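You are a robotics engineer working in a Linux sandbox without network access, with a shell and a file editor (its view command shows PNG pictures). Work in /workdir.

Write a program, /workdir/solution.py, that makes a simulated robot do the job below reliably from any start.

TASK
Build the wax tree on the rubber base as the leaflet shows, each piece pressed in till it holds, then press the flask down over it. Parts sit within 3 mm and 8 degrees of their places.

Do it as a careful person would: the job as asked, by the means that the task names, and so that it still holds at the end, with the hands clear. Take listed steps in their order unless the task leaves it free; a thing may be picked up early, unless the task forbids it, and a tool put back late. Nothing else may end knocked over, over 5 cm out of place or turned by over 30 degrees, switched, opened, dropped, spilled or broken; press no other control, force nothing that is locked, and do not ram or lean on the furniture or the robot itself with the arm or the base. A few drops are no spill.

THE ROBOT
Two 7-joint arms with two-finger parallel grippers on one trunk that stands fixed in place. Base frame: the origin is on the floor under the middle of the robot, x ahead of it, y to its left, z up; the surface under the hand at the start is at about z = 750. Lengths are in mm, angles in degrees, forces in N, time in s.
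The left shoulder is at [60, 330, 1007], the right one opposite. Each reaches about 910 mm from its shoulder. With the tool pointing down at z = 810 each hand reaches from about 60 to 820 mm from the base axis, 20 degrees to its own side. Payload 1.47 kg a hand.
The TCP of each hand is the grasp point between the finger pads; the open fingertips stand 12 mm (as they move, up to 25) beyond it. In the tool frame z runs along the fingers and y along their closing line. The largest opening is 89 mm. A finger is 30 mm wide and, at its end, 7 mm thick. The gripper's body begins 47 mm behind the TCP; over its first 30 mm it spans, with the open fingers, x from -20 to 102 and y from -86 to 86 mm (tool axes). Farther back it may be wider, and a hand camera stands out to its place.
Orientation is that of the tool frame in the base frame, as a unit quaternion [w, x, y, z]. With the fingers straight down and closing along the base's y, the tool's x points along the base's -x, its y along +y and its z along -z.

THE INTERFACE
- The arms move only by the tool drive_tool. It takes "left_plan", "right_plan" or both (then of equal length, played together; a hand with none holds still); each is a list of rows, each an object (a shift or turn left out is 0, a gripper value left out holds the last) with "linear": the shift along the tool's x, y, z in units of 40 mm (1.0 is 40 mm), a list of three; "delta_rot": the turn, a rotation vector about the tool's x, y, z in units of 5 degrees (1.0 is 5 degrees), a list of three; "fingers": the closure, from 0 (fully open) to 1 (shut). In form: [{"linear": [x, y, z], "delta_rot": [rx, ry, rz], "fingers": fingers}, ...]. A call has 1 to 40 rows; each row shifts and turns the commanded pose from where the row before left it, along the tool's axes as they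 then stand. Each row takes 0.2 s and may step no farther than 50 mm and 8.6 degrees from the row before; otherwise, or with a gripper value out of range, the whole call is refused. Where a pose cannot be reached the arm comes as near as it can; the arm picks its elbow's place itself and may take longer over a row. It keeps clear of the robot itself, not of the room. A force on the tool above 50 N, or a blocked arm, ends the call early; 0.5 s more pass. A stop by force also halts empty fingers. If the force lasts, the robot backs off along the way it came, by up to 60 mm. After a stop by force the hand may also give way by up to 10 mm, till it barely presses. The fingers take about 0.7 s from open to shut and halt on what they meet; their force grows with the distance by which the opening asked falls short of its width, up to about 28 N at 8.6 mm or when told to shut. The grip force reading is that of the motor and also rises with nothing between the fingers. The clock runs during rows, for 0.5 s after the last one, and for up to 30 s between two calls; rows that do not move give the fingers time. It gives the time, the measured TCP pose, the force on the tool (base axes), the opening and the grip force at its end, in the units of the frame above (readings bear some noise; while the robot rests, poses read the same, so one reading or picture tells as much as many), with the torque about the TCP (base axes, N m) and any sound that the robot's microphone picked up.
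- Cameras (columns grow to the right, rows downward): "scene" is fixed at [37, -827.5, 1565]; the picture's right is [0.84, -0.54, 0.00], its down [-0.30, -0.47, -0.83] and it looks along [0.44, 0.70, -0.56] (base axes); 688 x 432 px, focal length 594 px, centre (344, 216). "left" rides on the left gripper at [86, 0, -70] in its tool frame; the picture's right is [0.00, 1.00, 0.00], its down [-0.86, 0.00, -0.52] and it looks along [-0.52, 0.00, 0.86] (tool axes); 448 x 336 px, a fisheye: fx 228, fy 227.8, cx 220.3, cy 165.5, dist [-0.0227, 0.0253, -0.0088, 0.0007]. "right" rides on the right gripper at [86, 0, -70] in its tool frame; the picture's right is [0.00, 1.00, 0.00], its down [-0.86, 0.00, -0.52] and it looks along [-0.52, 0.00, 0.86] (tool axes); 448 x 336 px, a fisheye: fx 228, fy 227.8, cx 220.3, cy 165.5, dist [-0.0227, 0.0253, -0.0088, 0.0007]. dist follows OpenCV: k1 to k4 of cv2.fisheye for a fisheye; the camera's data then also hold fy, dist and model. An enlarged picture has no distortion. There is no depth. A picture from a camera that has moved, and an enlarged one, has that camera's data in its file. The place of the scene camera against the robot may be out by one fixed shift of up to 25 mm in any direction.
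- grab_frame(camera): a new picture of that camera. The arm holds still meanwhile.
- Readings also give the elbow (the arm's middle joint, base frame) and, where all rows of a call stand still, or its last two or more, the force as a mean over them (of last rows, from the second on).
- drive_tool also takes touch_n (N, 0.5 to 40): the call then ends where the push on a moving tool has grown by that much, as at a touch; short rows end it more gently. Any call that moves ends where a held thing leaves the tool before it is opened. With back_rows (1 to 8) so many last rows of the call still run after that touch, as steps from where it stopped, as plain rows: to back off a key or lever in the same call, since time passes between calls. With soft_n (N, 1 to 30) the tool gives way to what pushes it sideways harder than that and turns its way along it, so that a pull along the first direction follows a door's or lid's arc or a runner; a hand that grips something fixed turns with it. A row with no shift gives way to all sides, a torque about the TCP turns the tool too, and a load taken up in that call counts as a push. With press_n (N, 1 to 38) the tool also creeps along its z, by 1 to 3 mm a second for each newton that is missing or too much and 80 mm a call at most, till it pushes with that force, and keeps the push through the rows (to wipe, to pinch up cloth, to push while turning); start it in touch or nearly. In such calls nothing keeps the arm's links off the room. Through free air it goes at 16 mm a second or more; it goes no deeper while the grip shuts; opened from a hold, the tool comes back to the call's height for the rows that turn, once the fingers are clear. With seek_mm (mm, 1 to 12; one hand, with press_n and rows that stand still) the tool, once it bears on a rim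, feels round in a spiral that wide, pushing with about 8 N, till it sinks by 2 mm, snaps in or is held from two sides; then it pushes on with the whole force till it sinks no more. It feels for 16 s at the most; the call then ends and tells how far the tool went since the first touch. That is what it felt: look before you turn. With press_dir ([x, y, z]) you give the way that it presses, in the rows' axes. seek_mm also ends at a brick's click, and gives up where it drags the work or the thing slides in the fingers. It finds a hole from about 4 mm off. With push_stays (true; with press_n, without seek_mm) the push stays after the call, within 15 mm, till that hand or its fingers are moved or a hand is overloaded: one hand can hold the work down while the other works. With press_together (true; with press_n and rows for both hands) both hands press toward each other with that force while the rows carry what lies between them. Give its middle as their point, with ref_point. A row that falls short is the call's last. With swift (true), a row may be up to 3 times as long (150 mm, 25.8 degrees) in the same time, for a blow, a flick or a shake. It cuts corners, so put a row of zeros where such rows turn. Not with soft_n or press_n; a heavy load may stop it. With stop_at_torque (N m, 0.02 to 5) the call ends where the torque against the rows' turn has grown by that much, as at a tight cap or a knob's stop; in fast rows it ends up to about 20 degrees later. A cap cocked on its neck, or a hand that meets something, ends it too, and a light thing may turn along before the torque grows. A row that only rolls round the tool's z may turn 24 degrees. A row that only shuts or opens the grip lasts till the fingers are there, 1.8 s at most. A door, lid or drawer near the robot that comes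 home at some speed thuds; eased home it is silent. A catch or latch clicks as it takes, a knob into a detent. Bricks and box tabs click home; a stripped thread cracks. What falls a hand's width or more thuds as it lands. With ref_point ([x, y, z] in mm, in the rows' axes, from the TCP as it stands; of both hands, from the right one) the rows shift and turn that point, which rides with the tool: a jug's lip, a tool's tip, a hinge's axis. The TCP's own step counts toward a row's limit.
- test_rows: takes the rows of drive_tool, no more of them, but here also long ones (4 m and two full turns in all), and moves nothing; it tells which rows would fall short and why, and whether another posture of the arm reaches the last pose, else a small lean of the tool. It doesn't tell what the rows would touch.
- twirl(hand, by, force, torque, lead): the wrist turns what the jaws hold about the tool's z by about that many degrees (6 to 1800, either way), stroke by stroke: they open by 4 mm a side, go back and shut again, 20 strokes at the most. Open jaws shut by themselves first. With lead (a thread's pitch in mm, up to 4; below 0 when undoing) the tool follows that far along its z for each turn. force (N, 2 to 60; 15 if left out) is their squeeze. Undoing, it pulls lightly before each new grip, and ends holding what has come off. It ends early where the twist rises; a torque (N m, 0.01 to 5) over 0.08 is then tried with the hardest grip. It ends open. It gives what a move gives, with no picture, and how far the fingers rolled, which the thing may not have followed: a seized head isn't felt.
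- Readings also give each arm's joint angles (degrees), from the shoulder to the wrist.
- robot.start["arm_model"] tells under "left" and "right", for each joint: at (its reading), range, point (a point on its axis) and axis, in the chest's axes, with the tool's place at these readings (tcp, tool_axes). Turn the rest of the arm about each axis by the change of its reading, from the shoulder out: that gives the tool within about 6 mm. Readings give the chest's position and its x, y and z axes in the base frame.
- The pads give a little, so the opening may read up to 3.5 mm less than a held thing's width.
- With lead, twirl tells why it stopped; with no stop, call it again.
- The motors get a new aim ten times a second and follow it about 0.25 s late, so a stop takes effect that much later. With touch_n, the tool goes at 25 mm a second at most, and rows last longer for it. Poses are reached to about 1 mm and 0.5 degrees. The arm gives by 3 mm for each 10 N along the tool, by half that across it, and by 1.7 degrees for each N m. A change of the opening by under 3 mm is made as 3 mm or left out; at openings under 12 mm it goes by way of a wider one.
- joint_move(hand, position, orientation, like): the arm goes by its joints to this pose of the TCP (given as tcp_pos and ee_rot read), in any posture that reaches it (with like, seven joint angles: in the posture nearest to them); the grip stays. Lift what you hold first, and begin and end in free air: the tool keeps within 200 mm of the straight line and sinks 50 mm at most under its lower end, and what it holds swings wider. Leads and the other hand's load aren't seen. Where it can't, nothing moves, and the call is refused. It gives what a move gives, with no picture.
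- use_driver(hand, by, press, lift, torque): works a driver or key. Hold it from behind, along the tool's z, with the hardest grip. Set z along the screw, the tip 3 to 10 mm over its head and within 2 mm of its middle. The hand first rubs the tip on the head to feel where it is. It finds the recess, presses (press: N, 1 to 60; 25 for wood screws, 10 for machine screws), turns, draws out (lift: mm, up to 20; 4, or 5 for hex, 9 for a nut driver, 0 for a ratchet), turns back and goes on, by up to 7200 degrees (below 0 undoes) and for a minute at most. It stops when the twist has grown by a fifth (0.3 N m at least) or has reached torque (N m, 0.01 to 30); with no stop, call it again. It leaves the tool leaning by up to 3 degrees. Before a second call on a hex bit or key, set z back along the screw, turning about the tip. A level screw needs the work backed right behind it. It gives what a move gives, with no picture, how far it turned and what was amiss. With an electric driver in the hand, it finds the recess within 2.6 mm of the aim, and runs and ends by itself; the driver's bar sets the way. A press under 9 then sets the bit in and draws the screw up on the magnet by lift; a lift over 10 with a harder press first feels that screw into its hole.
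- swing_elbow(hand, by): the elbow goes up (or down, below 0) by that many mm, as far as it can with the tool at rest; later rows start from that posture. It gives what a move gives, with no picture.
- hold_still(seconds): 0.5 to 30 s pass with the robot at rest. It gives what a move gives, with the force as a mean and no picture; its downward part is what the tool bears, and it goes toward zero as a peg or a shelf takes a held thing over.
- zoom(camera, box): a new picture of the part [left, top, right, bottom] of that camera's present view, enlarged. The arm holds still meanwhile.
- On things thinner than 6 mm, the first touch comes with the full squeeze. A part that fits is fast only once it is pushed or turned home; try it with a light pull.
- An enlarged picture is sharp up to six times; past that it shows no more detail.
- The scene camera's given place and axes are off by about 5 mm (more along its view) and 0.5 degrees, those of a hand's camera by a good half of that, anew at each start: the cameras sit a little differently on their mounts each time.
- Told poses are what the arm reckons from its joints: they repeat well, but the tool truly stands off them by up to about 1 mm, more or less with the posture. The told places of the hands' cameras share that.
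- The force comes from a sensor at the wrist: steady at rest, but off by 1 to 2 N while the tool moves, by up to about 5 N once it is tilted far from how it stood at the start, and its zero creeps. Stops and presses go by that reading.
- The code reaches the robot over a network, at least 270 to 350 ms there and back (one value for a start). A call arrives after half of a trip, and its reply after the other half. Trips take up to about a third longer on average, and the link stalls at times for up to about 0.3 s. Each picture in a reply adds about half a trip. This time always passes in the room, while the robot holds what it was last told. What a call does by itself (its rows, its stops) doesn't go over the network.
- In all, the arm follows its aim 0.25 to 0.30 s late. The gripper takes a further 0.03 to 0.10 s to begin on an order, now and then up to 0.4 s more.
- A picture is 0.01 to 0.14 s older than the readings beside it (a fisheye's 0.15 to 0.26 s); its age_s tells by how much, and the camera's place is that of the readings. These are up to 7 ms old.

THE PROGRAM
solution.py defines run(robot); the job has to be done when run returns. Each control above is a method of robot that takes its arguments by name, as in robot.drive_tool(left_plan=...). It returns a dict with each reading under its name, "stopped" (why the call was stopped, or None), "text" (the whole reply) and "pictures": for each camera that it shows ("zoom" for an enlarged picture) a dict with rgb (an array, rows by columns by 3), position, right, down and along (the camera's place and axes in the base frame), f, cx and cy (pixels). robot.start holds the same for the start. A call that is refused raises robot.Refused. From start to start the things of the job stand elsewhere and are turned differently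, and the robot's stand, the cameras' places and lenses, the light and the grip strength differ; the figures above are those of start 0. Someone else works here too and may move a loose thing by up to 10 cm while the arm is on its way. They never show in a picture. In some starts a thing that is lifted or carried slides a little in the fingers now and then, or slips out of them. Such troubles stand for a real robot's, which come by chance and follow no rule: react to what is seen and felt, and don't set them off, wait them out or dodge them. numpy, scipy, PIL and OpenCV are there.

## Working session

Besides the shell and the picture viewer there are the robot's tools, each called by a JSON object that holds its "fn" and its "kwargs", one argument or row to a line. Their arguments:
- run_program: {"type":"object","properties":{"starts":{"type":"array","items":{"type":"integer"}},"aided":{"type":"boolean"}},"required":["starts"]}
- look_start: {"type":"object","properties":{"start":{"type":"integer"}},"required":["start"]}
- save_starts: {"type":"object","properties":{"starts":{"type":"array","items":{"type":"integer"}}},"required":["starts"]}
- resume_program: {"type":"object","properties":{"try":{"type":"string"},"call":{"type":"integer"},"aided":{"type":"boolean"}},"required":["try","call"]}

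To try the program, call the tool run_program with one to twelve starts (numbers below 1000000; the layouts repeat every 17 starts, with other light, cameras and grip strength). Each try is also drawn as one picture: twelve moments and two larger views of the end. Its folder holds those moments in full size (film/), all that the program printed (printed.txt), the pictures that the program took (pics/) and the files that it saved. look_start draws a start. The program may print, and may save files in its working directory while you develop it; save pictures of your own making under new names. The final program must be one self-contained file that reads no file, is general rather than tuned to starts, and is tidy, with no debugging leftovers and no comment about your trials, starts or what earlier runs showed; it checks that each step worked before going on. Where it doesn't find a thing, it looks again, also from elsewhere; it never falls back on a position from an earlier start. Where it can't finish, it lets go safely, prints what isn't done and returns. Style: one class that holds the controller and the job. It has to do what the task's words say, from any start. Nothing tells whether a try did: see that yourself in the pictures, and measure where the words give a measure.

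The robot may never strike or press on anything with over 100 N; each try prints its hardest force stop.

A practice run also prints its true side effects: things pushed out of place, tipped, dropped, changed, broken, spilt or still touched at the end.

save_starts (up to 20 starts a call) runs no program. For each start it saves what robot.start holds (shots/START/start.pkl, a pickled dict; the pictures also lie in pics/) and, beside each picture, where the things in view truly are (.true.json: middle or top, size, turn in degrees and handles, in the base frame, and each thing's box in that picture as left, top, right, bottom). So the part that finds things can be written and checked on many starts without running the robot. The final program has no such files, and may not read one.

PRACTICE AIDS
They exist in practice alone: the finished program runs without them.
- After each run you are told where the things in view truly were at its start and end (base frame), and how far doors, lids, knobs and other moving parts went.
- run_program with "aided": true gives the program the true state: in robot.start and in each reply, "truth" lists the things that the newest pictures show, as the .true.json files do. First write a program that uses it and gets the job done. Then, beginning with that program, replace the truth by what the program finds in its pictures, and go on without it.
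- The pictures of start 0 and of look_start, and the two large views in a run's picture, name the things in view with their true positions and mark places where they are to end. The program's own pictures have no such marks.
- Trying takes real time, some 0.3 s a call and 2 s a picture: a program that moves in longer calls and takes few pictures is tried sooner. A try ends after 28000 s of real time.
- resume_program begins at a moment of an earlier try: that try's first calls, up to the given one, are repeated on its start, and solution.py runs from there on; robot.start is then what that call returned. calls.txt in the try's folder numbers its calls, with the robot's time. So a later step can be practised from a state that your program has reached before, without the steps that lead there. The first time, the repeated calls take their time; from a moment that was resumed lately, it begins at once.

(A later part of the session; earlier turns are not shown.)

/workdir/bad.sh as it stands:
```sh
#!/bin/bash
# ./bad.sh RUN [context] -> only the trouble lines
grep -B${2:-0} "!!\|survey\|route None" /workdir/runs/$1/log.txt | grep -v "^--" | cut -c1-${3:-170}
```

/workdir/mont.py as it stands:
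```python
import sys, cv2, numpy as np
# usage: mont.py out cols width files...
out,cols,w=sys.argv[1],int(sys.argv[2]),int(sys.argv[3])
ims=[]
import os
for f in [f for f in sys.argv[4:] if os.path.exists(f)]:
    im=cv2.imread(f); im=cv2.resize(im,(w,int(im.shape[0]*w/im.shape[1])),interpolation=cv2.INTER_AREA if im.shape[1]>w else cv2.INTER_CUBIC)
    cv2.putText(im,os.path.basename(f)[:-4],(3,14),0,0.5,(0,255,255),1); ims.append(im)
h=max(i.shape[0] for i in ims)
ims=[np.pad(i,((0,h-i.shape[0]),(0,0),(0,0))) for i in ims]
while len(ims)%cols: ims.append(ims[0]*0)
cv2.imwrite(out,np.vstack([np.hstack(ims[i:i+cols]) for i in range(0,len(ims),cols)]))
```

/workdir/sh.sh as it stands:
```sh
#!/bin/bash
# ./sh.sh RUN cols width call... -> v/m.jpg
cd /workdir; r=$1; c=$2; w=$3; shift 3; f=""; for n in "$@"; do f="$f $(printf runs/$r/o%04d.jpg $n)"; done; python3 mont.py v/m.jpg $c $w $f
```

```bash
cd /workdir && for s in 75 76 77 78 80 81 82 83 84 85 86; do echo "== $s  snaps: $(grep -c 'heard: snap' runs/060_start$s/log.txt)"; ./bad.sh 060_start$s 0 150 | head -24; done
```

```text
== 75  snaps: 15
[42 64] survey None missing 0 wall 634 front 629 (212s)
[766 1492] move !! False l [507.  307.8 799.6] o20.4 F[-0.8  0.4  0.7] (18s)
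[793 1560]   !! REFUSED joint_move it found no way there; nothing moved
[965 1930]   !! stopped drive_tool stopped in row 3 (left hand): the held thing left the tool; the commanded pose is now the measured one
== 76  snaps: 15
[42 62] survey None missing 0 wall 534 front 728 (211s)
[212 417]   GRIP !! lost m0.00 [0. 0. 0. 0. 0. 0.]
[212 417]  insert !! False l [681.9 127.7 868.1] o4.8 F[ 0.  -0.1 -0.4] (26s)
[225 446]   GRIP !! lost m0.00 [0. 0. 0. 0. 0. 0.]
[225 446]  insert !! False l [681.6 127.5 867.5] o4.8 F[ 0.1 -0.2 -0.6] (16s)
[238 475]   GRIP !! lost m0.00 [0. 0. 0. 0. 0. 0.]
[238 475]  insert !! False l [681.7 127.7 867.6] o4.8 F[-0.1 -0.1 -0.3] (19s)
[251 504]   GRIP !! lost m0.00 [0. 0. 0. 0. 0. 0.]
[251 504]  insert !! False l [682.1 127.5 867.5] o4.8 F[ 0.  -0.1 -0.3] (18s)
[252 510] move !! False l [682.4 127.3 892.4] o4.8 F[ 0.  -0.3 -0.3] (112s)
[304 630]  insert !! False l [665.9 137.4 851.6] o20.4 F[ 0.   0.4 -0.5] (15s)
[318 662]  insert !! False l [664.9 137.3 848.8] o20.4 F[-0.2  0.2 -0.5] (12s)
[323 674] move !! False l [664.9 137.1 873.8] o20.4 F[-0.1  0.1 -0.6] (46s)
[370 756] survey None missing 0 wall 534 front 728 (94s)
[382 810]  pick !! False l [543.   90.3 791.5] o27.6 F[ 0.  -0.1 -0.2] (6s)
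[382 810] move !! False l [543.   90.3 791.5] o27.6 F[ 0.  -0.1 -0.2] (6s)
[451 948]   GRIP !! lost m0.03 [0. 0. 0. 0. 0. 0.]
[451 948]  insert !! False l [677.2  65.1 867.8] o4.8 F[ 0.3 -0.2 -0.6] (34s)
[464 980]   GRIP !! lost m0.00 [0. 0. 0. 0. 0. 0.]
[464 980]  insert !! False l [678.9  65.3 867.9] o4.8 F[ 0.3 -0.4 -0.2] (27s)
[477 1010]   GRIP !! lost m0.00 [0. 0. 0. 0. 0. 0.]
[477 1010]  insert !! False l [678.5  65.5 867.2] o4.8 F[ 0.1 -0.3 -0.5] (25s)
[490 1041]   GRIP !! lost m0.00 [0. 0. 0. 0. 0. 0.]
[490 1041]  insert !! False l [678.9  65.1 867.1] o4.8 F[ 0.4 -0.2 -0.5] (28s)
== 77  snaps: 15
[47 71] survey None missing 0 wall 586 front 713 (220s)
[950 1892]   !! stopped drive_tool stopped in row 1 (left hand): the held thing left the tool; the commanded pose is now the measured one
== 78  snaps: 15
[42 63] survey None missing 0 wall 536 front 852 (200s)
[230 458]    !! REFUSED joint_move it found no way there; nothing moved
[451 869]  pick !! False l [593.  191.8 819.6] o27.6 F[ 0.1  1.1 -0.6] (4s)
[451 869] move !! False l [593.  191.8 819.6] o27.6 F[ 0.1  1.1 -0.6] (4s)
[630 1222]  insert !! False r [733.1  42.4 890.7] o20.1 F[-0.3  0.3  0. ] (30s)
[644 1252]  insert !! False r [732.4  42.8 891.8] o20.1 F[-0.8  0.5  0.4] (18s)
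[658 1279]  insert !! False r [732.1  42.8 892.2] o20.1 F[-0.8  0.3  0. ] (16s)
[672 1307]  insert !! False r [732.5  41.7 891.3] o20.1 F[-0.9  0.   0.4] (16s)
[674 1311] move !! False r [732.9  42.6 916.1] o20.1 F[-0.9  0.3  0. ] (143s)
[678 1321]   !! REFUSED joint_move it found no way there; nothing moved
[1033 2092]   !! stopped drive_tool stopped in row 1 (left hand): the held thing left the tool; the commanded pose is now the measured one
== 80  snaps: 15
[45 67] survey None missing 0 wall 534 front 660 (231s)
[625 1191]   !! REFUSED joint_move it found no way there; nothing moved
[840 1647]   !! stopped drive_tool stopped in row 1 (left hand): the held thing left the tool; the commanded pose is now the measured one
== 81  snaps: 15
[41 66] survey None missing 0 wall 634 front 789 (214s)
[376 777]    !! REFUSED joint_move it found no way there; nothing moved
[493 1023]  pick !! False l [658.2 222.9 960.6] o15.1 F[ 0.8 -0.4 -0.2] (15s)
[493 1023] move !! False l [658.2 222.9 960.6] o15.1 F[ 0.8 -0.4 -0.2] (15s)
[672 1380]   !! REFUSED joint_move it found no way there; nothing moved
[924 1913]   !! stopped drive_tool stopped in row 1 (left hand): the held thing left the tool; the commanded pose is now the measured one
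== 82  snaps: 15
[41 60] survey None missing 0 wall 588 front 761 (198s)
[400 733]  pick !! False l [483.8 180.8 842.8] o22.5 F[0.1 0.3 0.1] (4s)
[400 733] move !! False l [483.8 180.8 842.8] o22.5 F[0.1 0.3 0.1] (4s)
[465 860]   !! REFUSED joint_move it found no way there; nothing moved
[918 1799]   !! stopped drive_tool stopped in row 1 (left hand): the held thing left the tool; the commanded pose is now the measured one
== 83  snaps: 15
[74 143] survey None missing 0 wall 538 front 668 (294s)
[751 1540]  pick !! False l [ 378.  -193.7  786.1] o8.0 F[-2.4  1.1 14.4] (14s)
[751 1540] move !! False l [ 378.  -193.7  786.1] o8.0 F[-2.4  1.1 14.4] (14s)
[753 1545]   !! stopped drive_tool stopped in row 6 (left hand): the held thing left the tool; the commanded pose is now the measured one
[753 1545]  set_down !! False l [ 361.7 -162.2  942.1] o0.0 F[0.6 0.  0.1] (1s)
[800 1626] survey None missing 0 wall 536 front 668 (97s)
[1030 2149]   !! stopped drive_tool stopped in row 3 (left hand): the held thing left the tool; the commanded pose is now the measured one
== 84  snaps: 15
[46 72] survey None missing 0 wall 536 front 693 (225s)
[60 128]  pick !! False l [431.2 159.8 818. ] o19.6 F[0.  0.4 0. ] (7s)
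[60 128] move !! False l [431.2 159.8 818. ] o19.6 F[0.  0.4 0. ] (7s)
[381 712]  insert !! False l [582.2 106.9 867.8] o4.8 F[-0.1 -0.4 -0.3] (26s)
[385 728] move !! False l [581.9 107.1 892.8] o4.8 F[-0.3 -0.3 -0.4] (38s)
[548 1069]  insert !! False l [641.7 143.5 892.5] o20.4 F[-0.7 -0.4 -0.3] (16s)
[562 1097]  insert !! False l [641.9 142.5 892.6] o20.4 F[-0.5 -0.1 -0.3] (19s)
[576 1124]  insert !! False l [641.5 143.2 893.6] o20.4 F[-0.6  0.  -0.1] (18s)
[590 1151]  insert !! False l [641.4 142.9 893.7] o20.4 F[-0.5  0.   0. ] (20s)
[592 1156] move !! False l [641.5 143.1 918.4] o20.4 F[-0.6  0.1  0. ] (123s)
[634 1248]  insert !! False l [642.4 141.4 893.3] o19.9 F[-0.4  0.3  0. ] (24s)
[648 1276]  insert !! False l [642.5 142.  893.2] o19.9 F[-0.6  0.1 -0.1] (17s)
[662 1304]  insert !! False l [643.6 142.1 893. ] o19.9 F[-0.7  0.  -0.1] (15s)
[676 1333]  insert !! False l [642.9 141.6 892.7] o19.9 F[-0.8  0.  -0.2] (13s)
[678 1337] move !! False l [643.5 140.9 917.8] o19.9 F[-0.7 -0.1 -0.5] (124s)
[720 1414] survey None missing 0 wall 536 front 693 (122s)
[923 1848]   !! REFUSED joint_move it found no way there; nothing moved
[961 1919]  !! REFUSED joint_move it found no way there; nothing moved
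[990 1963] survey None missing 0 wall 534 front 693 (69s)
[1008 2025]   !! REFUSED joint_move it found no way there; nothing moved
[1017 2044]   GRIP !! lost m0.00 [0. 0. 0. 0. 0. 0.]
[1017 2044]  insert !! False l [564.9  98.2 902.4] o8.7 F[ 0.1  0.2 -1.8] (21s)
[1017 2044]  lift !! False l [564.9  98.2 902.4] o8.7 F[ 0.1  0.2 -1.8] (0s)
[1017 2044] move !! False l [564.9  98.2 902.4] o8.7 F[ 0.1  0.2 -1.8] (36s)
== 85  snaps: 15
[39 57] survey None missing 0 wall 588 front 700 (213s)
[644 1266]   !! REFUSED joint_move it found no way there; nothing moved
[645 1268]   !! REFUSED joint_move it found no way there; nothing moved
[707 1393]   !! REFUSED joint_move it found no way there; nothing moved
[708 1395]   !! REFUSED joint_move it found no way there; nothing moved
[709 1397]   !! REFUSED joint_move it found no way there; nothing moved
[709 1397]  insert !! False l [ 414.6  203.4 1032.5] o20.4 F[-0.2  0.8 -0.7] (7s)
[711 1399]   !! REFUSED joint_move it found no way there; nothing moved
[712 1402]   !! REFUSED joint_move it found no way there; nothing moved
[897 1809]   !! stopped drive_tool stopped in row 3 (left hand): the held thing left the tool; the commanded pose is now the measured one
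== 86  snaps: 15
[45 69] survey None missing 0 wall 588 front 736 (227s)
[373 708]  !! REFUSED joint_move it found no way there; nothing moved
[857 1726]  pick !! False l [540.7 121.7 947.6] o19.6 F[-0.8  0.1 -0.9] (11s)
[857 1726] move !! False l [540.7 121.7 947.6] o19.6 F[-0.8  0.1 -0.9] (11s)
[907 1840]   !! stopped drive_tool stopped in row 1 (left hand): the held thing left the tool; the commanded pose is now the measured one
```

```bash
cd /workdir && awk -F'[][ ]' '$2>=455 && $2<=540' runs/060_start79/log.txt | cut -c1-180; ./sh.sh 060_start79 4 480 503 504 510 511 514 515 586 587
```

```text
[455 889] locate  signet [526.7 -36.  753.8] tilt 83 s0.90 m1.00 (6s)
[455 889] route  signet seat 14 grasps left z[ 0.9  0.3 -0.1] take[ 39  38   0  95   0  46 -62] put[ -21   12   52  149 -129   76  131] (14s)
[461 905]   fit sight_thing | m1.00 n278 s278 1.3 1.3 -0.8 1.5 0.0 -0.0
[463 908]   fit sight_thing | m1.00 n264 s264 0.4 0.6 -0.9 -0.3 -0.0 -0.1
[465 914]    touch row 9 
[465 914]   lower True l [528.  -47.8 775.1] o27.6 F[ 0.1 -0.5  0.4] (1s)
[466 915]  pick True l [527.9 -47.8 775.3] o20.1 F[-0.2 -0.5  0.6] (10s)
[468 917]   fit examine | m0.97 n232 s223 -0.8 0.1 0.6 -1.9 -0.2 -0.6
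[468 917]  lift True l [527.8 -48.1 800. ] o20.1 F[ 0.1 -0.5 -0.1] (2s)
[473 931]   watch None parked eye [-240.3 -790.3  212.5] (2s)
[474 931]   fit sight_up | m0.95 n110 s102 2.0 1.1 0.0 0.0 0.0 -0.2 | m0.94 n133 s121 -1.8 0.0 -0.6 -1.0 -0.6 0.7
[476 934]   fit sight_up | m0.94 n229 s208 0.0 -0.1 0.0 0.1 0.0 0.5 | m0.90 n178 s152 -2.1 0.0 -0.3 -1.1 -0.9 0.8
[478 937]   fit sight_up | m0.95 n254 s234 0.2 -0.1 0.0 0.1 0.0 0.1 | m0.93 n191 s172 -0.9 0.1 0.8 0.0 -0.6 1.7
[480 939]   fit sight_up | m0.93 n281 s251 0.1 -0.2 0.0 0.1 0.0 0.2 | m0.93 n187 s166 -1.0 0.1 0.9 0.1 -0.7 1.7
[482 946]   lower False l [550.1 221.6 908.9] o20.1 F[-0.3 -0.4  0. ] tip[ -0.3   0.3 124.6] (2s)
[483 946]   fit sight_up | m0.91 n336 s290 0.0 0.1 0.0 0.1 0.0 -0.1 | m0.94 n173 s156 -0.9 0.1 0.7 -0.3 -0.5 0.4
[483 946]   sits True l [550.  221.5 908.9] o20.1 F[-0.3 -0.4  0. ] tip[ -0.4  -0.5 124.7] (0s)
[483 946]  insert True l [550.  221.5 908.9] o20.1 F[-0.3 -0.4  0. ] (24s)
[486 950]  fit sight_thing | m0.94 n330 s300 0.1 -0.2 0.1 0.0 0.0 -0.1 | m0.96 n166 s156 -0.7 -0.1 -0.3 -1.8 -4.0 -1.3
[486 950] move True l [521.8 212.  910.7] o24.0 F[-0.1 -0.3  0. ] (40s)
[486 950] === part 9 signet
[486 950]  still_seated True  (0s)
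[486 950] locate  signet [569.4 231.3 891.7] tilt 0 s0.00 m0.96 (0s)
[486 950] route  signet home 9 grasps left z[-0.  0. -1.] take[ 10  11   0 109   0  58 -62] put[ 10  18   0 105   0  55 -76] (4s)
[491 961]   fit sight_thing | m0.93 n888 s790 -2.5 -0.8 0.1 -0.0 0.0 -0.5 | m0.95 n105 s98 -1.9 -0.2 -0.0 -1.0 -4.0 0.2
[493 965]   fit sight_thing | m0.91 n807 s696 0.0 -0.0 -0.0 -0.0 0.0 -0.0 | m0.94 n103 s94 0.2 0.3 -0.0 -0.3 -2.7 0.1
[495 969]  pick True l [566.7 230.9 926.3] o9.3 F[ 0.1 -0.7 -0.1] (10s)
[496 971]  lift True l [566.9 230.8 951.9] o9.3 F[ 0.1 -0.5 -0.3] (1s)
[499 975]   fit tree_stays | m0.92 n783 s692 -0.3 0.2 0.1 -0.0 0.0 -0.0
[503 986]   watch None watching eye [-248.5 -144.3  120. ] (5s)
[505 986]   fit sight_up | m0.87 n1685 s1374 0.2 0.1 0.0 -0.1 0.1 0.3 | m0.90 n221 s202 -3.0 0.0 1.2 1.4 4.8 0.0
[508 989]   fit sight_up | m0.80 n2072 s1484 0.2 0.3 -0.0 -0.1 0.1 0.1 | m0.78 n277 s223 -0.2 0.1 -0.0 0.5 0.4 0.1
[511 993]   fit sight_up | m0.80 n2022 s1414 0.1 -0.1 -0.1 -0.1 0.0 0.1 | m0.79 n299 s242 -0.1 0.0 0.4 0.2 -0.1 0.1
[513 1000]    touch row 13
[513 1000]   lower True l [598.5 228.2 901.6] o9.3 F[-0.1 -0.4  1. ] tip[30.2  0.6 97.7] (2s)
[515 1000]   fit sight_up | m0.75 n2145 s1413 0.1 0.2 -0.3 0.0 0.3 -0.3 | m0.95 n288 s266 -0.0 0.0 0.5 0.1 -0.5 0.0
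[515 1000]   sits !! False l [598.6 228.2 901.7] o9.3 F[-0.1 -0.4  1. ] tip[29.7  1.1 97.5] (0s)
[515 1000]  insert !! False l [598.6 228.2 901.7] o9.3 F[-0.1 -0.4  1. ] (33s)
[516 1004]  lift True l [597.7 228.7 926.1] o9.3 F[ 0.2 -0.6 -0.4] (2s)
[525 1024]   watch None watching eye [-249.4 -142.4  119.1] (7s)
[527 1024]   fit sight_up | m0.87 n1695 s1386 -0.1 -0.1 -0.1 -0.1 0.1 -0.0 | m0.80 n222 s184 -0.2 0.0 -0.7 -0.1 1.0 -0.0
[530 1028]   fit sight_up | m0.81 n2050 s1484 0.1 -0.2 -0.2 -0.1 0.1 0.0 | m0.79 n280 s228 0.2 -0.0 -0.0 0.2 -0.3 0.0
[533 1032]   fit sight_up | m0.79 n1957 s1342 0.0 0.1 -0.2 -0.1 0.0 0.1 | m0.80 n297 s244 -0.0 -0.0 0.1 0.1 -0.1 0.0
[535 1038]    touch row 12
[535 1038]   lower True l [598.3 228.5 901.5] o9.3 F[ 0.  -0.5  0.9] tip[30.2  1.4 97.8] (3s)
[537 1038]   fit sight_up | m0.74 n2182 s1435 0.1 0.2 -0.3 -0.0 0.3 -0.1 | m0.90 n283 s248 0.1 0.0 0.5 -0.0 -0.6 0.0
[537 1038]   sits !! False l [598.3 228.6 901.6] o9.3 F[ 0.  -0.5  0.9] tip[29.6  1.7 97.6] (0s)
[537 1038]  insert !! False l [598.3 228.6 901.6] o9.3 F[ 0.  -0.5  0.9] (36s)
[538 1042]  lift True l [598.4 228.9 925.8] o9.3 F[ 0.2 -0.6 -0.4] (3s)
```

View /workdir/v/m.jpg

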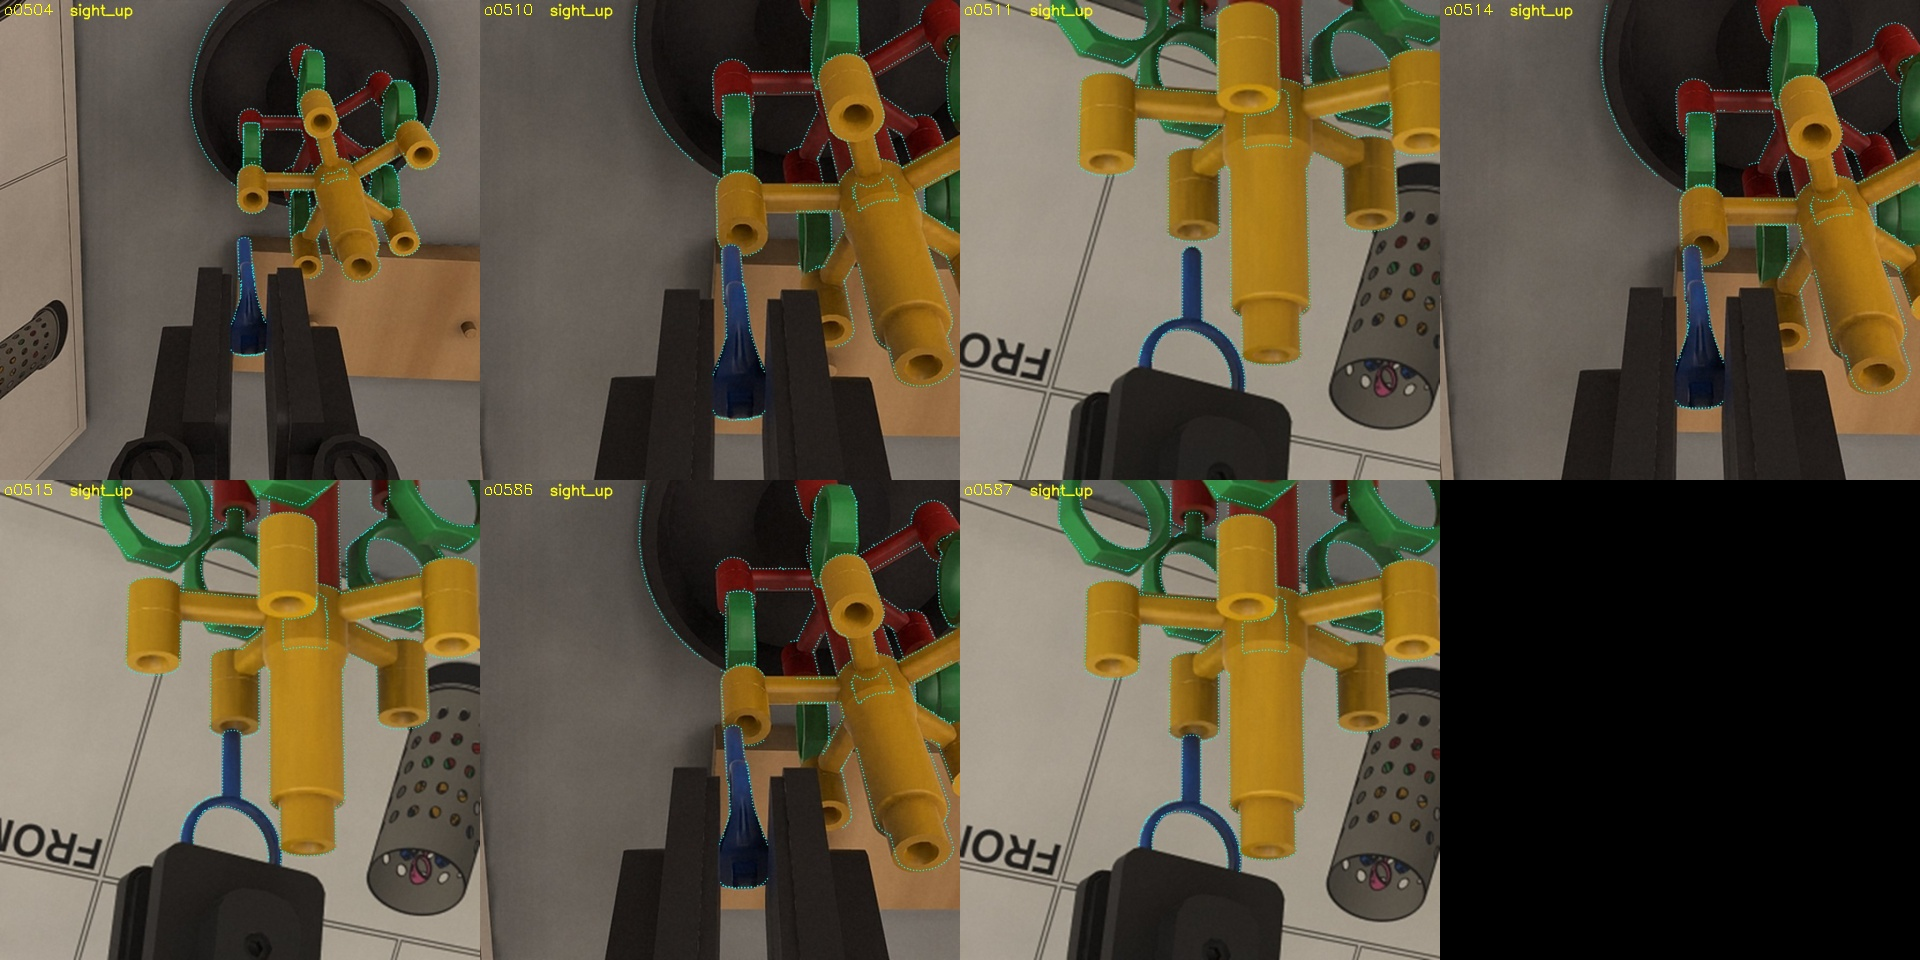

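```bash
cd /workdir && awk -F'[][ ]' '$2>=180 && $2<=330' runs/060_start76/log.txt | cut -c1-180; ./sh.sh 060_start76 4 480 211 212 224 225 303 304 450 451
```

```text
[180 352]   heard: snap 15.0 [('heard', 'snap')]
[180 352]  press None l [703.   94.2 838. ] o6.0 F[-3.   1.2 16.1] tip[29.2 -1.3 42.4] (5s)
[183 356]  fit sight_thing | m0.75 n491 s308 0.4 -0.4 -0.3 0.0 -0.0 -0.7 | m0.76 n140 s90 0.4 0.2 -0.0 0.4 0.1 0.9
[183 356] move True l [701.2  92.9 855.6] o12.9 F[-0.1  0.  -0.5] (74s)
[183 356] === part 4 band
[191 371] locate  band [565.  -26.5 771.9] tilt 0 s0.93 m1.00 (7s)
[191 371] route  band home 4 grasps left z[ 0.  0. -1.] take[ 35  39   0  89   0  51 -54] put[ 18  43   0  74   0  61 107] (2s)
[197 387]   fit sight_thing | m0.87 n225 s180 -0.4 -1.1 -0.3 -5.6 0.6 -1.8
[199 391]   fit sight_thing | m0.97 n239 s227 0.1 -0.1 0.1 0.2 -0.2 2.4
[201 394]  pick True l [565.1 -31.5 801.1] o6.0 F[ 0.1 -0.1  0. ] (12s)
[202 397]  lift True l [565.2 -31.4 825.9] o6.0 F[ 0.3 -0.1 -0.2] (2s)
[205 403]   fit tree_stays | m0.89 n455 s383 -0.3 0.2 -0.1 0.0 0.0 -0.1
[210 417]   watch None watching eye [-277.6  -74.7  120.4] (7s)
[212 417]   fit sight_up | m0.91 n866 s770 0.3 -0.7 -0.3 0.0 -0.0 0.4 | m0.00 n109 s-54 0.0 0.0 0.0 0.0 0.0 0.0
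[212 417]   GRIP !! lost m0.00 [0. 0. 0. 0. 0. 0.]
[212 417]  insert !! False l [681.9 127.7 868.1] o4.8 F[ 0.  -0.1 -0.4] (26s)
[213 424]  lift True l [681.8 127.9 893.6] o4.8 F[ 0.1 -0.1 -0.5] (3s)
[223 446]   watch None watching eye [-277.1  -74.1  120.3] (5s)
[225 446]   fit sight_up | m0.92 n865 s772 0.1 0.3 -0.3 0.0 0.0 -0.0 | m0.00 n108 s-54 0.0 0.0 0.0 0.0 0.0 0.0
[225 446]   GRIP !! lost m0.00 [0. 0. 0. 0. 0. 0.]
[225 446]  insert !! False l [681.6 127.5 867.5] o4.8 F[ 0.1 -0.2 -0.6] (16s)
[226 452]  lift True l [681.9 127.5 892.6] o4.8 F[ 0.2 -0.2 -0.5] (3s)
[236 475]   watch None watching eye [-277.3  -75.   119.6] (7s)
[238 475]   fit sight_up | m0.92 n877 s782 -0.0 0.0 -0.3 0.0 -0.0 0.1 | m0.00 n109 s-54 0.0 0.0 0.0 0.0 0.0 0.0
[238 475]   GRIP !! lost m0.00 [0. 0. 0. 0. 0. 0.]
[238 475]  insert !! False l [681.7 127.7 867.6] o4.8 F[-0.1 -0.1 -0.3] (19s)
[239 481]  lift True l [681.9 127.7 893.1] o4.8 F[ 0.2 -0.1 -0.5] (3s)
[249 504]   watch None watching eye [-277.5  -73.7  120.3] (5s)
[251 504]   fit sight_up | m0.91 n869 s756 -0.1 -0.0 -0.3 0.0 -0.0 0.1 | m0.00 n110 s-55 0.0 0.0 0.0 0.0 0.0 0.0
[251 504]   GRIP !! lost m0.00 [0. 0. 0. 0. 0. 0.]
[251 504]  insert !! False l [682.1 127.5 867.5] o4.8 F[ 0.  -0.1 -0.3] (18s)
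[252 510]  lift True l [682.4 127.3 892.4] o4.8 F[ 0.  -0.3 -0.3] (2s)
[252 510] move !! False l [682.4 127.3 892.4] o4.8 F[ 0.  -0.3 -0.3] (112s)
[261 539]    touch row 33
[261 539]   lower True l [537.   55.4 776. ] o4.8 F[ 0.1 -0.1  0.2] tip[-135.5  -37.5  -19.6] (3s)
[263 542]  set_down True l [537.1  58.1 806.1] o12.9 F[-0.1  0.1 -0.4] (10s)
[263 542] recover None l [537.1  58.1 806.1] o12.9 F[-0.1  0.1 -0.4] (13s)
[263 542] === part 4 band
[268 549] locate  band [536.9  52.  758.2] tilt 68 s0.93 m1.00 (5s)
[268 549] route  band drag left [39.4  6.9 -0. ] (1s)
[274 568]   lower False l [518.3  42.8 790.7] o12.3 F[-0.2 -0.1 -0.4] (1s)
[276 573]  drag True l [556.9  49.5 821.5] o12.3 F[ 0.   0.  -0.3] (5s)
[276 573] move True l [556.9  49.5 821.5] o12.3 F[ 0.   0.  -0.3] (5s)
[276 573] === part 4 band
[281 580] locate  band [546.2  55.6 753. ] tilt 86 s0.90 m1.00 (3s)
[281 580] route  band seat 4 grasps left z[ 0.7 -0.7 -0.1] take[ 30  34   0 100  -1  46 -22] put[  43   47  -40  120  146   83 -145] (9s)
[287 595]   fit sight_thing | m0.92 n297 s262 0.7 -0.2 0.3 -0.3 2.4 -0.1
[289 599]   fit sight_thing | m0.88 n281 s232 0.2 0.1 -0.2 0.1 -0.0 0.1
[291 603]    touch row 6 
[291 603]   lower True l [555.1  46.  775.9] o27.6 F[-0.2  0.   0.3] (0s)
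[292 604]  pick True l [555.2  46.  776.1] o20.4 F[0.  0.  0.4] (6s)
[294 607]   fit examine | m0.82 n220 s162 0.0 0.0 0.5 0.5 -0.8 0.2
[294 607]  lift True l [555.1  45.5 800.9] o20.4 F[-0.1 -0.1 -0.4] (2s)
[297 614]   fit tree_stays | m0.92 n155 s136 -0.6 0.2 -0.0 -0.0 0.0 -1.5
[302 630]   watch None watching eye [  -0.5 -222.7   93.5] (4s)
[304 630]   fit sight_up | m0.87 n745 s602 0.3 0.4 -0.1 0.0 0.1 0.9 | m0.90 n227 s200 2.9 0.1 0.9 0.8 -2.6 -0.8
[304 630]   GRIP True m0.90 [ 2.8  0.4 -0.3  0.3 -1.8 -0.9]
[304 630]  insert !! False l [665.9 137.4 851.6] o20.4 F[ 0.   0.4 -0.5] (15s)
[306 634]   fit examine | m0.73 n233 s140 -0.1 -0.1 -0.2 -0.8 0.4 3.0
[306 634]  lift True l [666.5 137.4 877.1] o20.4 F[-0.1  0.2 -0.5] (3s)
[316 662]   watch None watching eye [  -0.5 -222.6   93.5] (4s)
[318 662]   fit sight_up | m0.82 n772 s606 0.0 0.1 -0.1 0.0 0.1 -0.0 | m0.86 n238 s196 2.5 -0.1 -0.2 0.2 -0.6 0.2
[318 662]   GRIP True m0.86 [ 2.6  1.1 -0.3  1.  -1.  -2.8]
[318 662]  insert !! False l [664.9 137.3 848.8] o20.4 F[-0.2  0.2 -0.5] (12s)
[320 666]   fit examine | m0.68 n234 s123 -0.2 0.1 -0.2 -1.1 0.0 -1.4
[320 666]  lift True l [664.5 136.9 873.8] o20.4 F[-0.2  0.1 -0.5] (2s)
[323 674] move !! False l [664.9 137.1 873.8] o20.4 F[-0.1  0.1 -0.6] (46s)
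[328 687]   fit examine | m0.78 n232 s154 -0.4 -0.0 -0.1 -1.0 0.1 0.0
[330 694]    touch row 12
[330 694]   lower True l [540.8  94.4 776.4] o20.4 F[ 0.1 -0.2  0. ] tip[-145.7   13.9    1.7] (1s)
```

View /workdir/v/m.jpg

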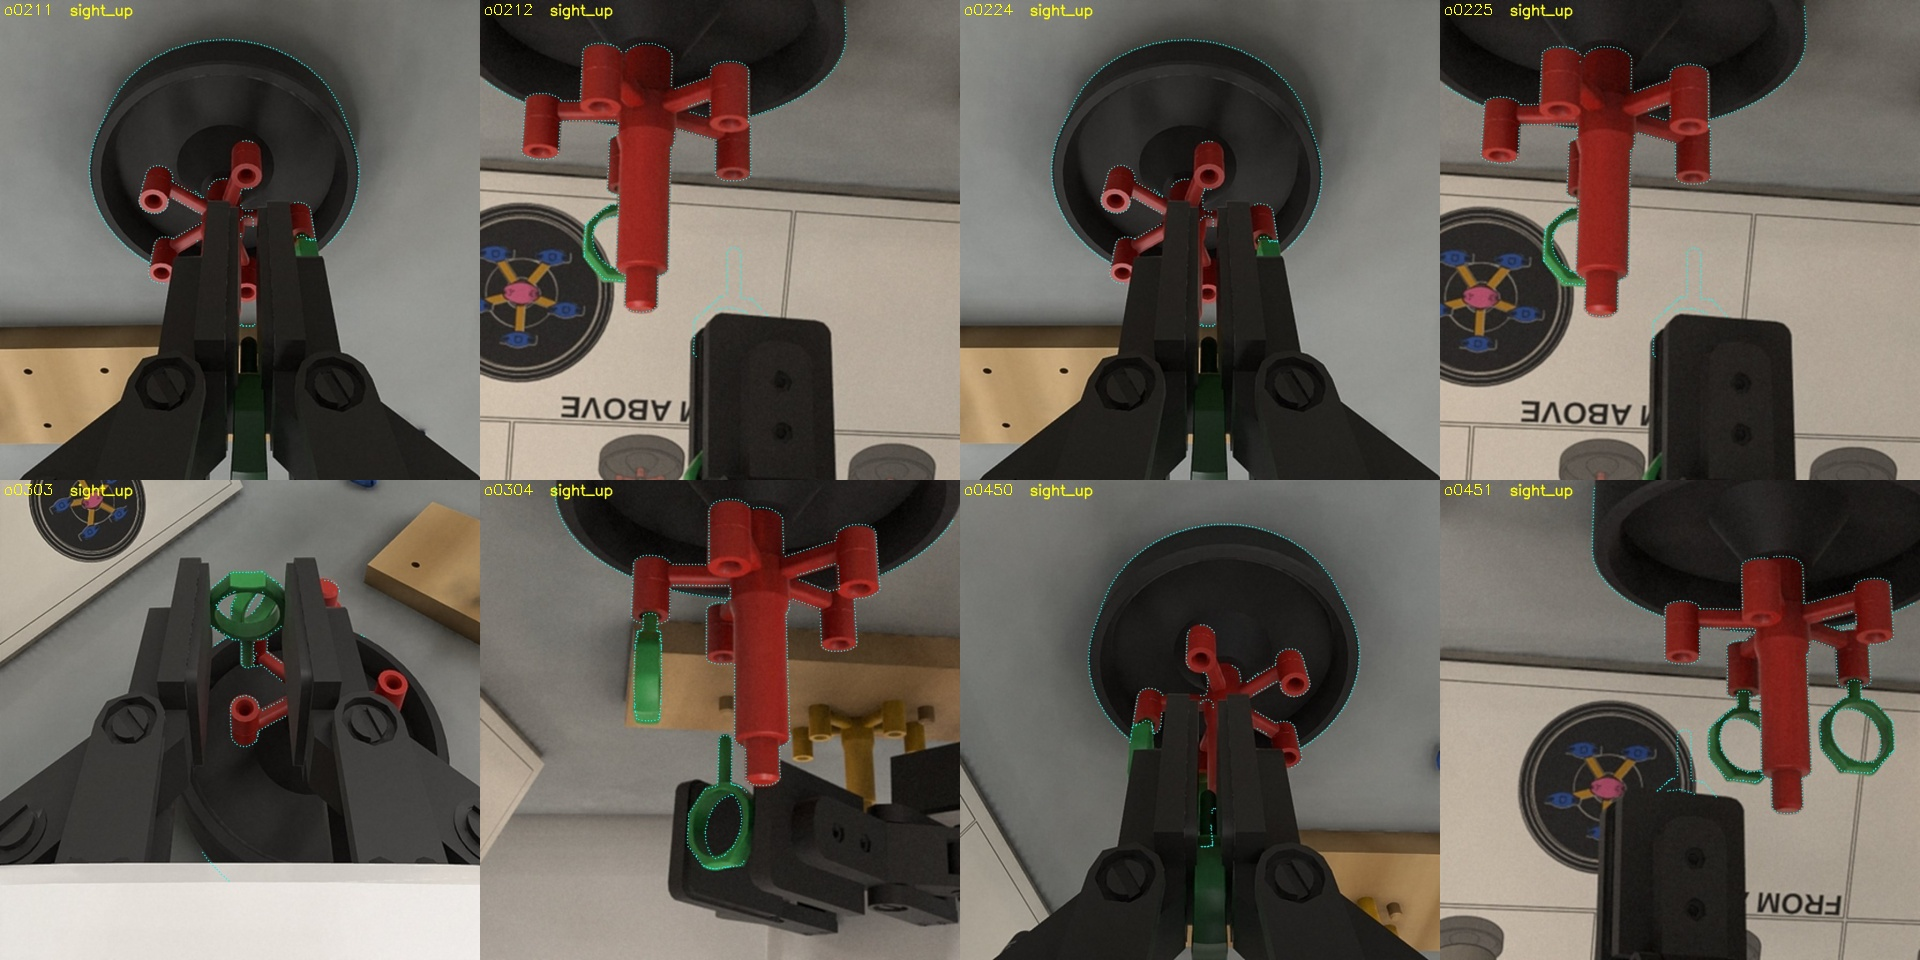

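```bash
cd /workdir && awk -F'[][ ]' '$2>=600 && $2<=650' runs/060_start78/log.txt | cut -c1-180; echo; awk -F'[][ ]' '$2>=735 && $2<=815' runs/060_start83/log.txt | cut -c1-180; echo; awk -F'[][ ]' '$2>=520 && $2<=565 || $2>=595 && $2<=640' runs/060_start84/log.txt | cut -c1-180;  ./sh.sh 060_start83 3 480 746 748
```

```text
[601 1160]  fit sight_thing | m0.91 n919 s796 -0.1 0.5 0.1 -0.0 0.0 -2.8 | m0.86 n125 s98 1.8 -0.6 -0.2 0.1 0.0 -1.2
[601 1160] move True l [712.8 121.9 902.7] o13.5 F[ 0.4  0.9 -1.4] (29s)
[601 1160] === part 11 signet
[607 1172] locate  signet [ 742.1 -129.1  753.9] tilt 83 s0.89 m1.00 (8s)
[607 1172] route  signet seat 11 grasps right z[ 0.2  1.  -0.1] take[16 66  0 45  0 68  9] put[  13   61    1   68   98   67 -130] (4s)
[613 1188]   fit sight_thing | m1.00 n281 s281 -1.0 0.1 -1.3 -0.7 2.1 -0.1
[615 1191]   fit sight_thing | m1.00 n272 s272 -0.6 -0.3 -1.1 0.3 -0.3 0.1
[617 1196]    touch row 10
[617 1196]   lower True r [ 743.9 -128.3  774.6] o27.6 F[-0.1 -0.3  0.7] (1s)
[618 1198]  pick True r [ 744.  -128.4  774.8] o20.1 F[ 0.3 -0.3  0.4] (19s)
[620 1200]   fit examine | m0.86 n251 s200 -0.5 0.0 1.0 -0.6 0.1 -0.2
[620 1200]  lift True r [ 743.9 -128.4  800. ] o20.1 F[ 0.1 -0.3  0.5] (5s)
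[628 1222]   watch None watching eye [-53.2 196.8 131.6] (8s)
[630 1222]   fit sight_up | m0.88 n1317 s1089 -0.2 0.1 -0.1 0.0 0.0 0.2 | m0.96 n268 s258 -0.5 0.1 1.1 -0.4 -0.2 0.2
[630 1222]  insert !! False r [733.1  42.4 890.7] o20.1 F[-0.3  0.3  0. ] (30s)
[632 1226]   fit examine | m0.78 n252 s168 -0.6 0.0 0.5 -0.6 -0.1 -1.2
[632 1226]  lift True r [733.1  42.3 915.4] o20.1 F[-0.6  0.4  0.2] (5s)
[642 1252]   watch None watching eye [-192.9  110.5   94.1] (7s)
[644 1252]   fit sight_up | m0.88 n1321 s1090 0.1 -0.3 -0.1 -0.0 0.0 0.1 | m0.98 n118 s115 -0.2 -0.0 0.1 0.0 0.1 0.3
[644 1252]  insert !! False r [732.4  42.8 891.8] o20.1 F[-0.8  0.5  0.4] (18s)
[646 1256]   fit examine | m0.78 n251 s170 -0.5 0.1 0.5 -0.7 -0.3 -1.4
[646 1256]  lift True r [732.6  42.7 916.4] o20.1 F[-0.4  0.3 -0.1] (5s)

[738 1506] locate  signet [ 375.7 -188.4  753.6] tilt 84 s0.83 m0.99 (8s)
[738 1506] route  signet seat 13 grasps left z[ 0.9  0.3 -0.2] take[ 58  42   0  88   0  52 -13] put[-28 -45 110 147 -52  48 134] (16s)
[746 1530]   fit sight_thing | m1.00 n294 s292 0.5 1.1 -0.6 6.6 -10.1 1.1
[748 1534]   fit sight_thing | m1.00 n280 s278 -0.3 0.4 -0.8 0.1 -0.5 -0.0
[750 1538]    touch row 7 
[750 1538]   lower True l [ 378.2 -189.9  776. ] o27.6 F[0.3 0.  0.7] (1s)
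[751 1540]  pick !! False l [ 378.  -193.7  786.1] o8.0 F[-2.4  1.1 14.4] (14s)
[751 1540] move !! False l [ 378.  -193.7  786.1] o8.0 F[-2.4  1.1 14.4] (14s)
[753 1545]   !! stopped drive_tool stopped in row 6 (left hand): the held thing left the tool; the commanded pose is now the measured one
[753 1545]   heard: thud  [('heard', 'thud')]
[753 1545]  set_down !! False l [ 361.7 -162.2  942.1] o0.0 F[0.6 0.  0.1] (1s)
[758 1562]    touch row 31
[758 1562]   lower True l [521.5  99.2 775.1] o0.0 F[0.4 0.  1. ] tip[132.4  32.2   0.9] (2s)
[760 1566]  set_down True l [521.9  98.1 804.8] o24.1 F[ 0.3 -0.2  0. ] (7s)
[760 1566] recover None l [521.9  98.1 804.8] o24.1 F[ 0.3 -0.2  0. ] (12s)
[760 1566] === part 13 signet
[766 1573] locate None  (5s)
[800 1626] survey None missing 0 wall 536 front 668 (97s)
[800 1626] === part 13 signet
[806 1659] locate  signet [ 370.1 -150.2  753.7] tilt 84 s0.86 m1.00 (11s)
[806 1659] route  signet seat 13 grasps left z[ 0.9  0.3 -0.2] take[57 35  0 99  0 47 -1] put[-28 -44 109 147 -53  48 135] (23s)
[814 1683]   fit sight_thing | m1.00 n284 s284 0.2 1.3 -0.6 -6.8 8.9 -1.3

[524 1017] locate  signet [493.4  81.2 753.6] tilt 84 s0.86 m1.00 (9s)
[524 1017] route  signet seat 9 grasps left z[-0.2 -1.  -0.2] take[ 31  23   0 120  -4  37 -65] put[  15   63  -35   72   95  116 -123] (27s)
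[530 1036]   fit sight_thing | m1.00 n281 s280 0.8 0.9 -1.5 -2.8 -9.9 1.3
[532 1039]   fit sight_thing | m1.00 n264 s264 0.3 0.6 -1.3 -0.7 -0.5 0.3
[534 1044]    touch row 9 
[534 1044]   lower True l [492.5  78.1 776. ] o27.7 F[ 0.1 -0.1 -0.3] (1s)
[535 1046]  pick True l [492.4  78.1 776.2] o20.4 F[-0.3 -0.2 -0.3] (11s)
[537 1048]   fit examine | m0.91 n255 s220 -0.7 0.0 1.0 -1.1 -0.3 1.1
[537 1048]  lift True l [492.6  78.  801.1] o20.4 F[ 0.1 -0.2 -1. ] (4s)
[546 1069]   watch None watching eye [-193.2 -111.5   94.4] (4s)
[548 1069]   fit sight_up | m0.81 n1177 s906 -0.4 -1.1 -0.1 0.0 0.0 -0.3 | m0.95 n299 s278 -0.4 0.0 0.7 0.0 -1.2 1.3
[548 1069]  insert !! False l [641.7 143.5 892.5] o20.4 F[-0.7 -0.4 -0.3] (16s)
[550 1074]   fit examine | m0.90 n256 s218 -0.7 0.0 0.7 -1.2 0.5 -0.3
[550 1074]  lift True l [641.8 143.6 917.4] o20.4 F[-0.5 -0.4 -0.3] (4s)
[560 1097]   watch None watching eye [-192.5 -111.9   93.2] (6s)
[562 1097]   fit sight_up | m0.80 n1177 s916 0.1 0.1 -0.1 0.0 0.0 0.0 | m0.95 n307 s286 -0.2 0.1 0.2 0.2 -0.1 0.0
[562 1097]  insert !! False l [641.9 142.5 892.6] o20.4 F[-0.5 -0.1 -0.3] (19s)
[564 1101]   fit examine | m0.89 n257 s215 -0.7 -0.2 0.7 -0.9 0.8 0.4
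[564 1101]  lift True l [641.7 142.2 917.5] o20.4 F[-0.5 -0.1 -0.2] (4s)
[601 1176]   fit examine | m0.87 n262 s211 -0.8 -0.1 0.5 -0.9 -0.1 0.5
[603 1183]    touch row 14
[603 1183]   lower True l [ 515.7 -203.4  776. ] o20.4 F[ 0.4  0.2 -0.7] tip[ -85.8 -302.3    0.6] (3s)
[605 1186]  set_down True l [ 515.3 -203.8  806.3] o24.1 F[ 0.1  0.5 -0.8] (20s)
[605 1186] recover None l [ 515.3 -203.8  806.3] o24.1 F[ 0.1  0.5 -0.8] (26s)
[605 1186] === part 9 signet
[610 1195] locate  signet [422.3 101.8 753.6] tilt 84 s0.85 m1.00 (8s)
[610 1195] route  signet seat 9 grasps left z[-0.2 -1.  -0.2] take[ 33  13   0 135  -3  33 -38] put[  15   63  -35   72   95  116 -123] (10s)
[616 1215]   fit sight_thing | m1.00 n281 s281 -0.0 0.5 -1.8 1.8 -10.3 1.2
[618 1218]   fit sight_thing | m1.00 n264 s264 -0.4 0.7 -1.5 -0.5 -0.7 0.1
[620 1223]    touch row 6 
[620 1223]   lower True l [422.9  97.6 775.9] o27.7 F[0.2 0.5 0. ] (1s)
[621 1224]  pick True l [423.   97.7 776.1] o19.9 F[ 0.5  0.7 -0.1] (19s)
[623 1226]   fit examine | m0.91 n249 s216 -0.9 -0.0 1.0 2.2 0.4 0.9
[623 1226]  lift True l [422.9  97.9 800.8] o19.9 F[ 0.3  0.4 -1. ] (4s)
[632 1248]   watch None watching eye [-192.7 -111.4   95.2] (7s)
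[634 1248]   fit sight_up | m0.80 n1182 s903 0.1 0.2 -0.1 0.0 0.0 -0.0 | m0.94 n291 s268 -0.5 0.1 0.7 4.2 0.0 1.1
[634 1248]  insert !! False l [642.4 141.4 893.3] o19.9 F[-0.4  0.3  0. ] (24s)
[636 1252]   fit examine | m0.89 n238 s199 -0.6 -0.1 0.6 -0.8 0.1 0.6
[636 1252]  lift True l [642.4 141.6 917.9] o19.9 F[-0.5  0.   0. ] (4s)
```

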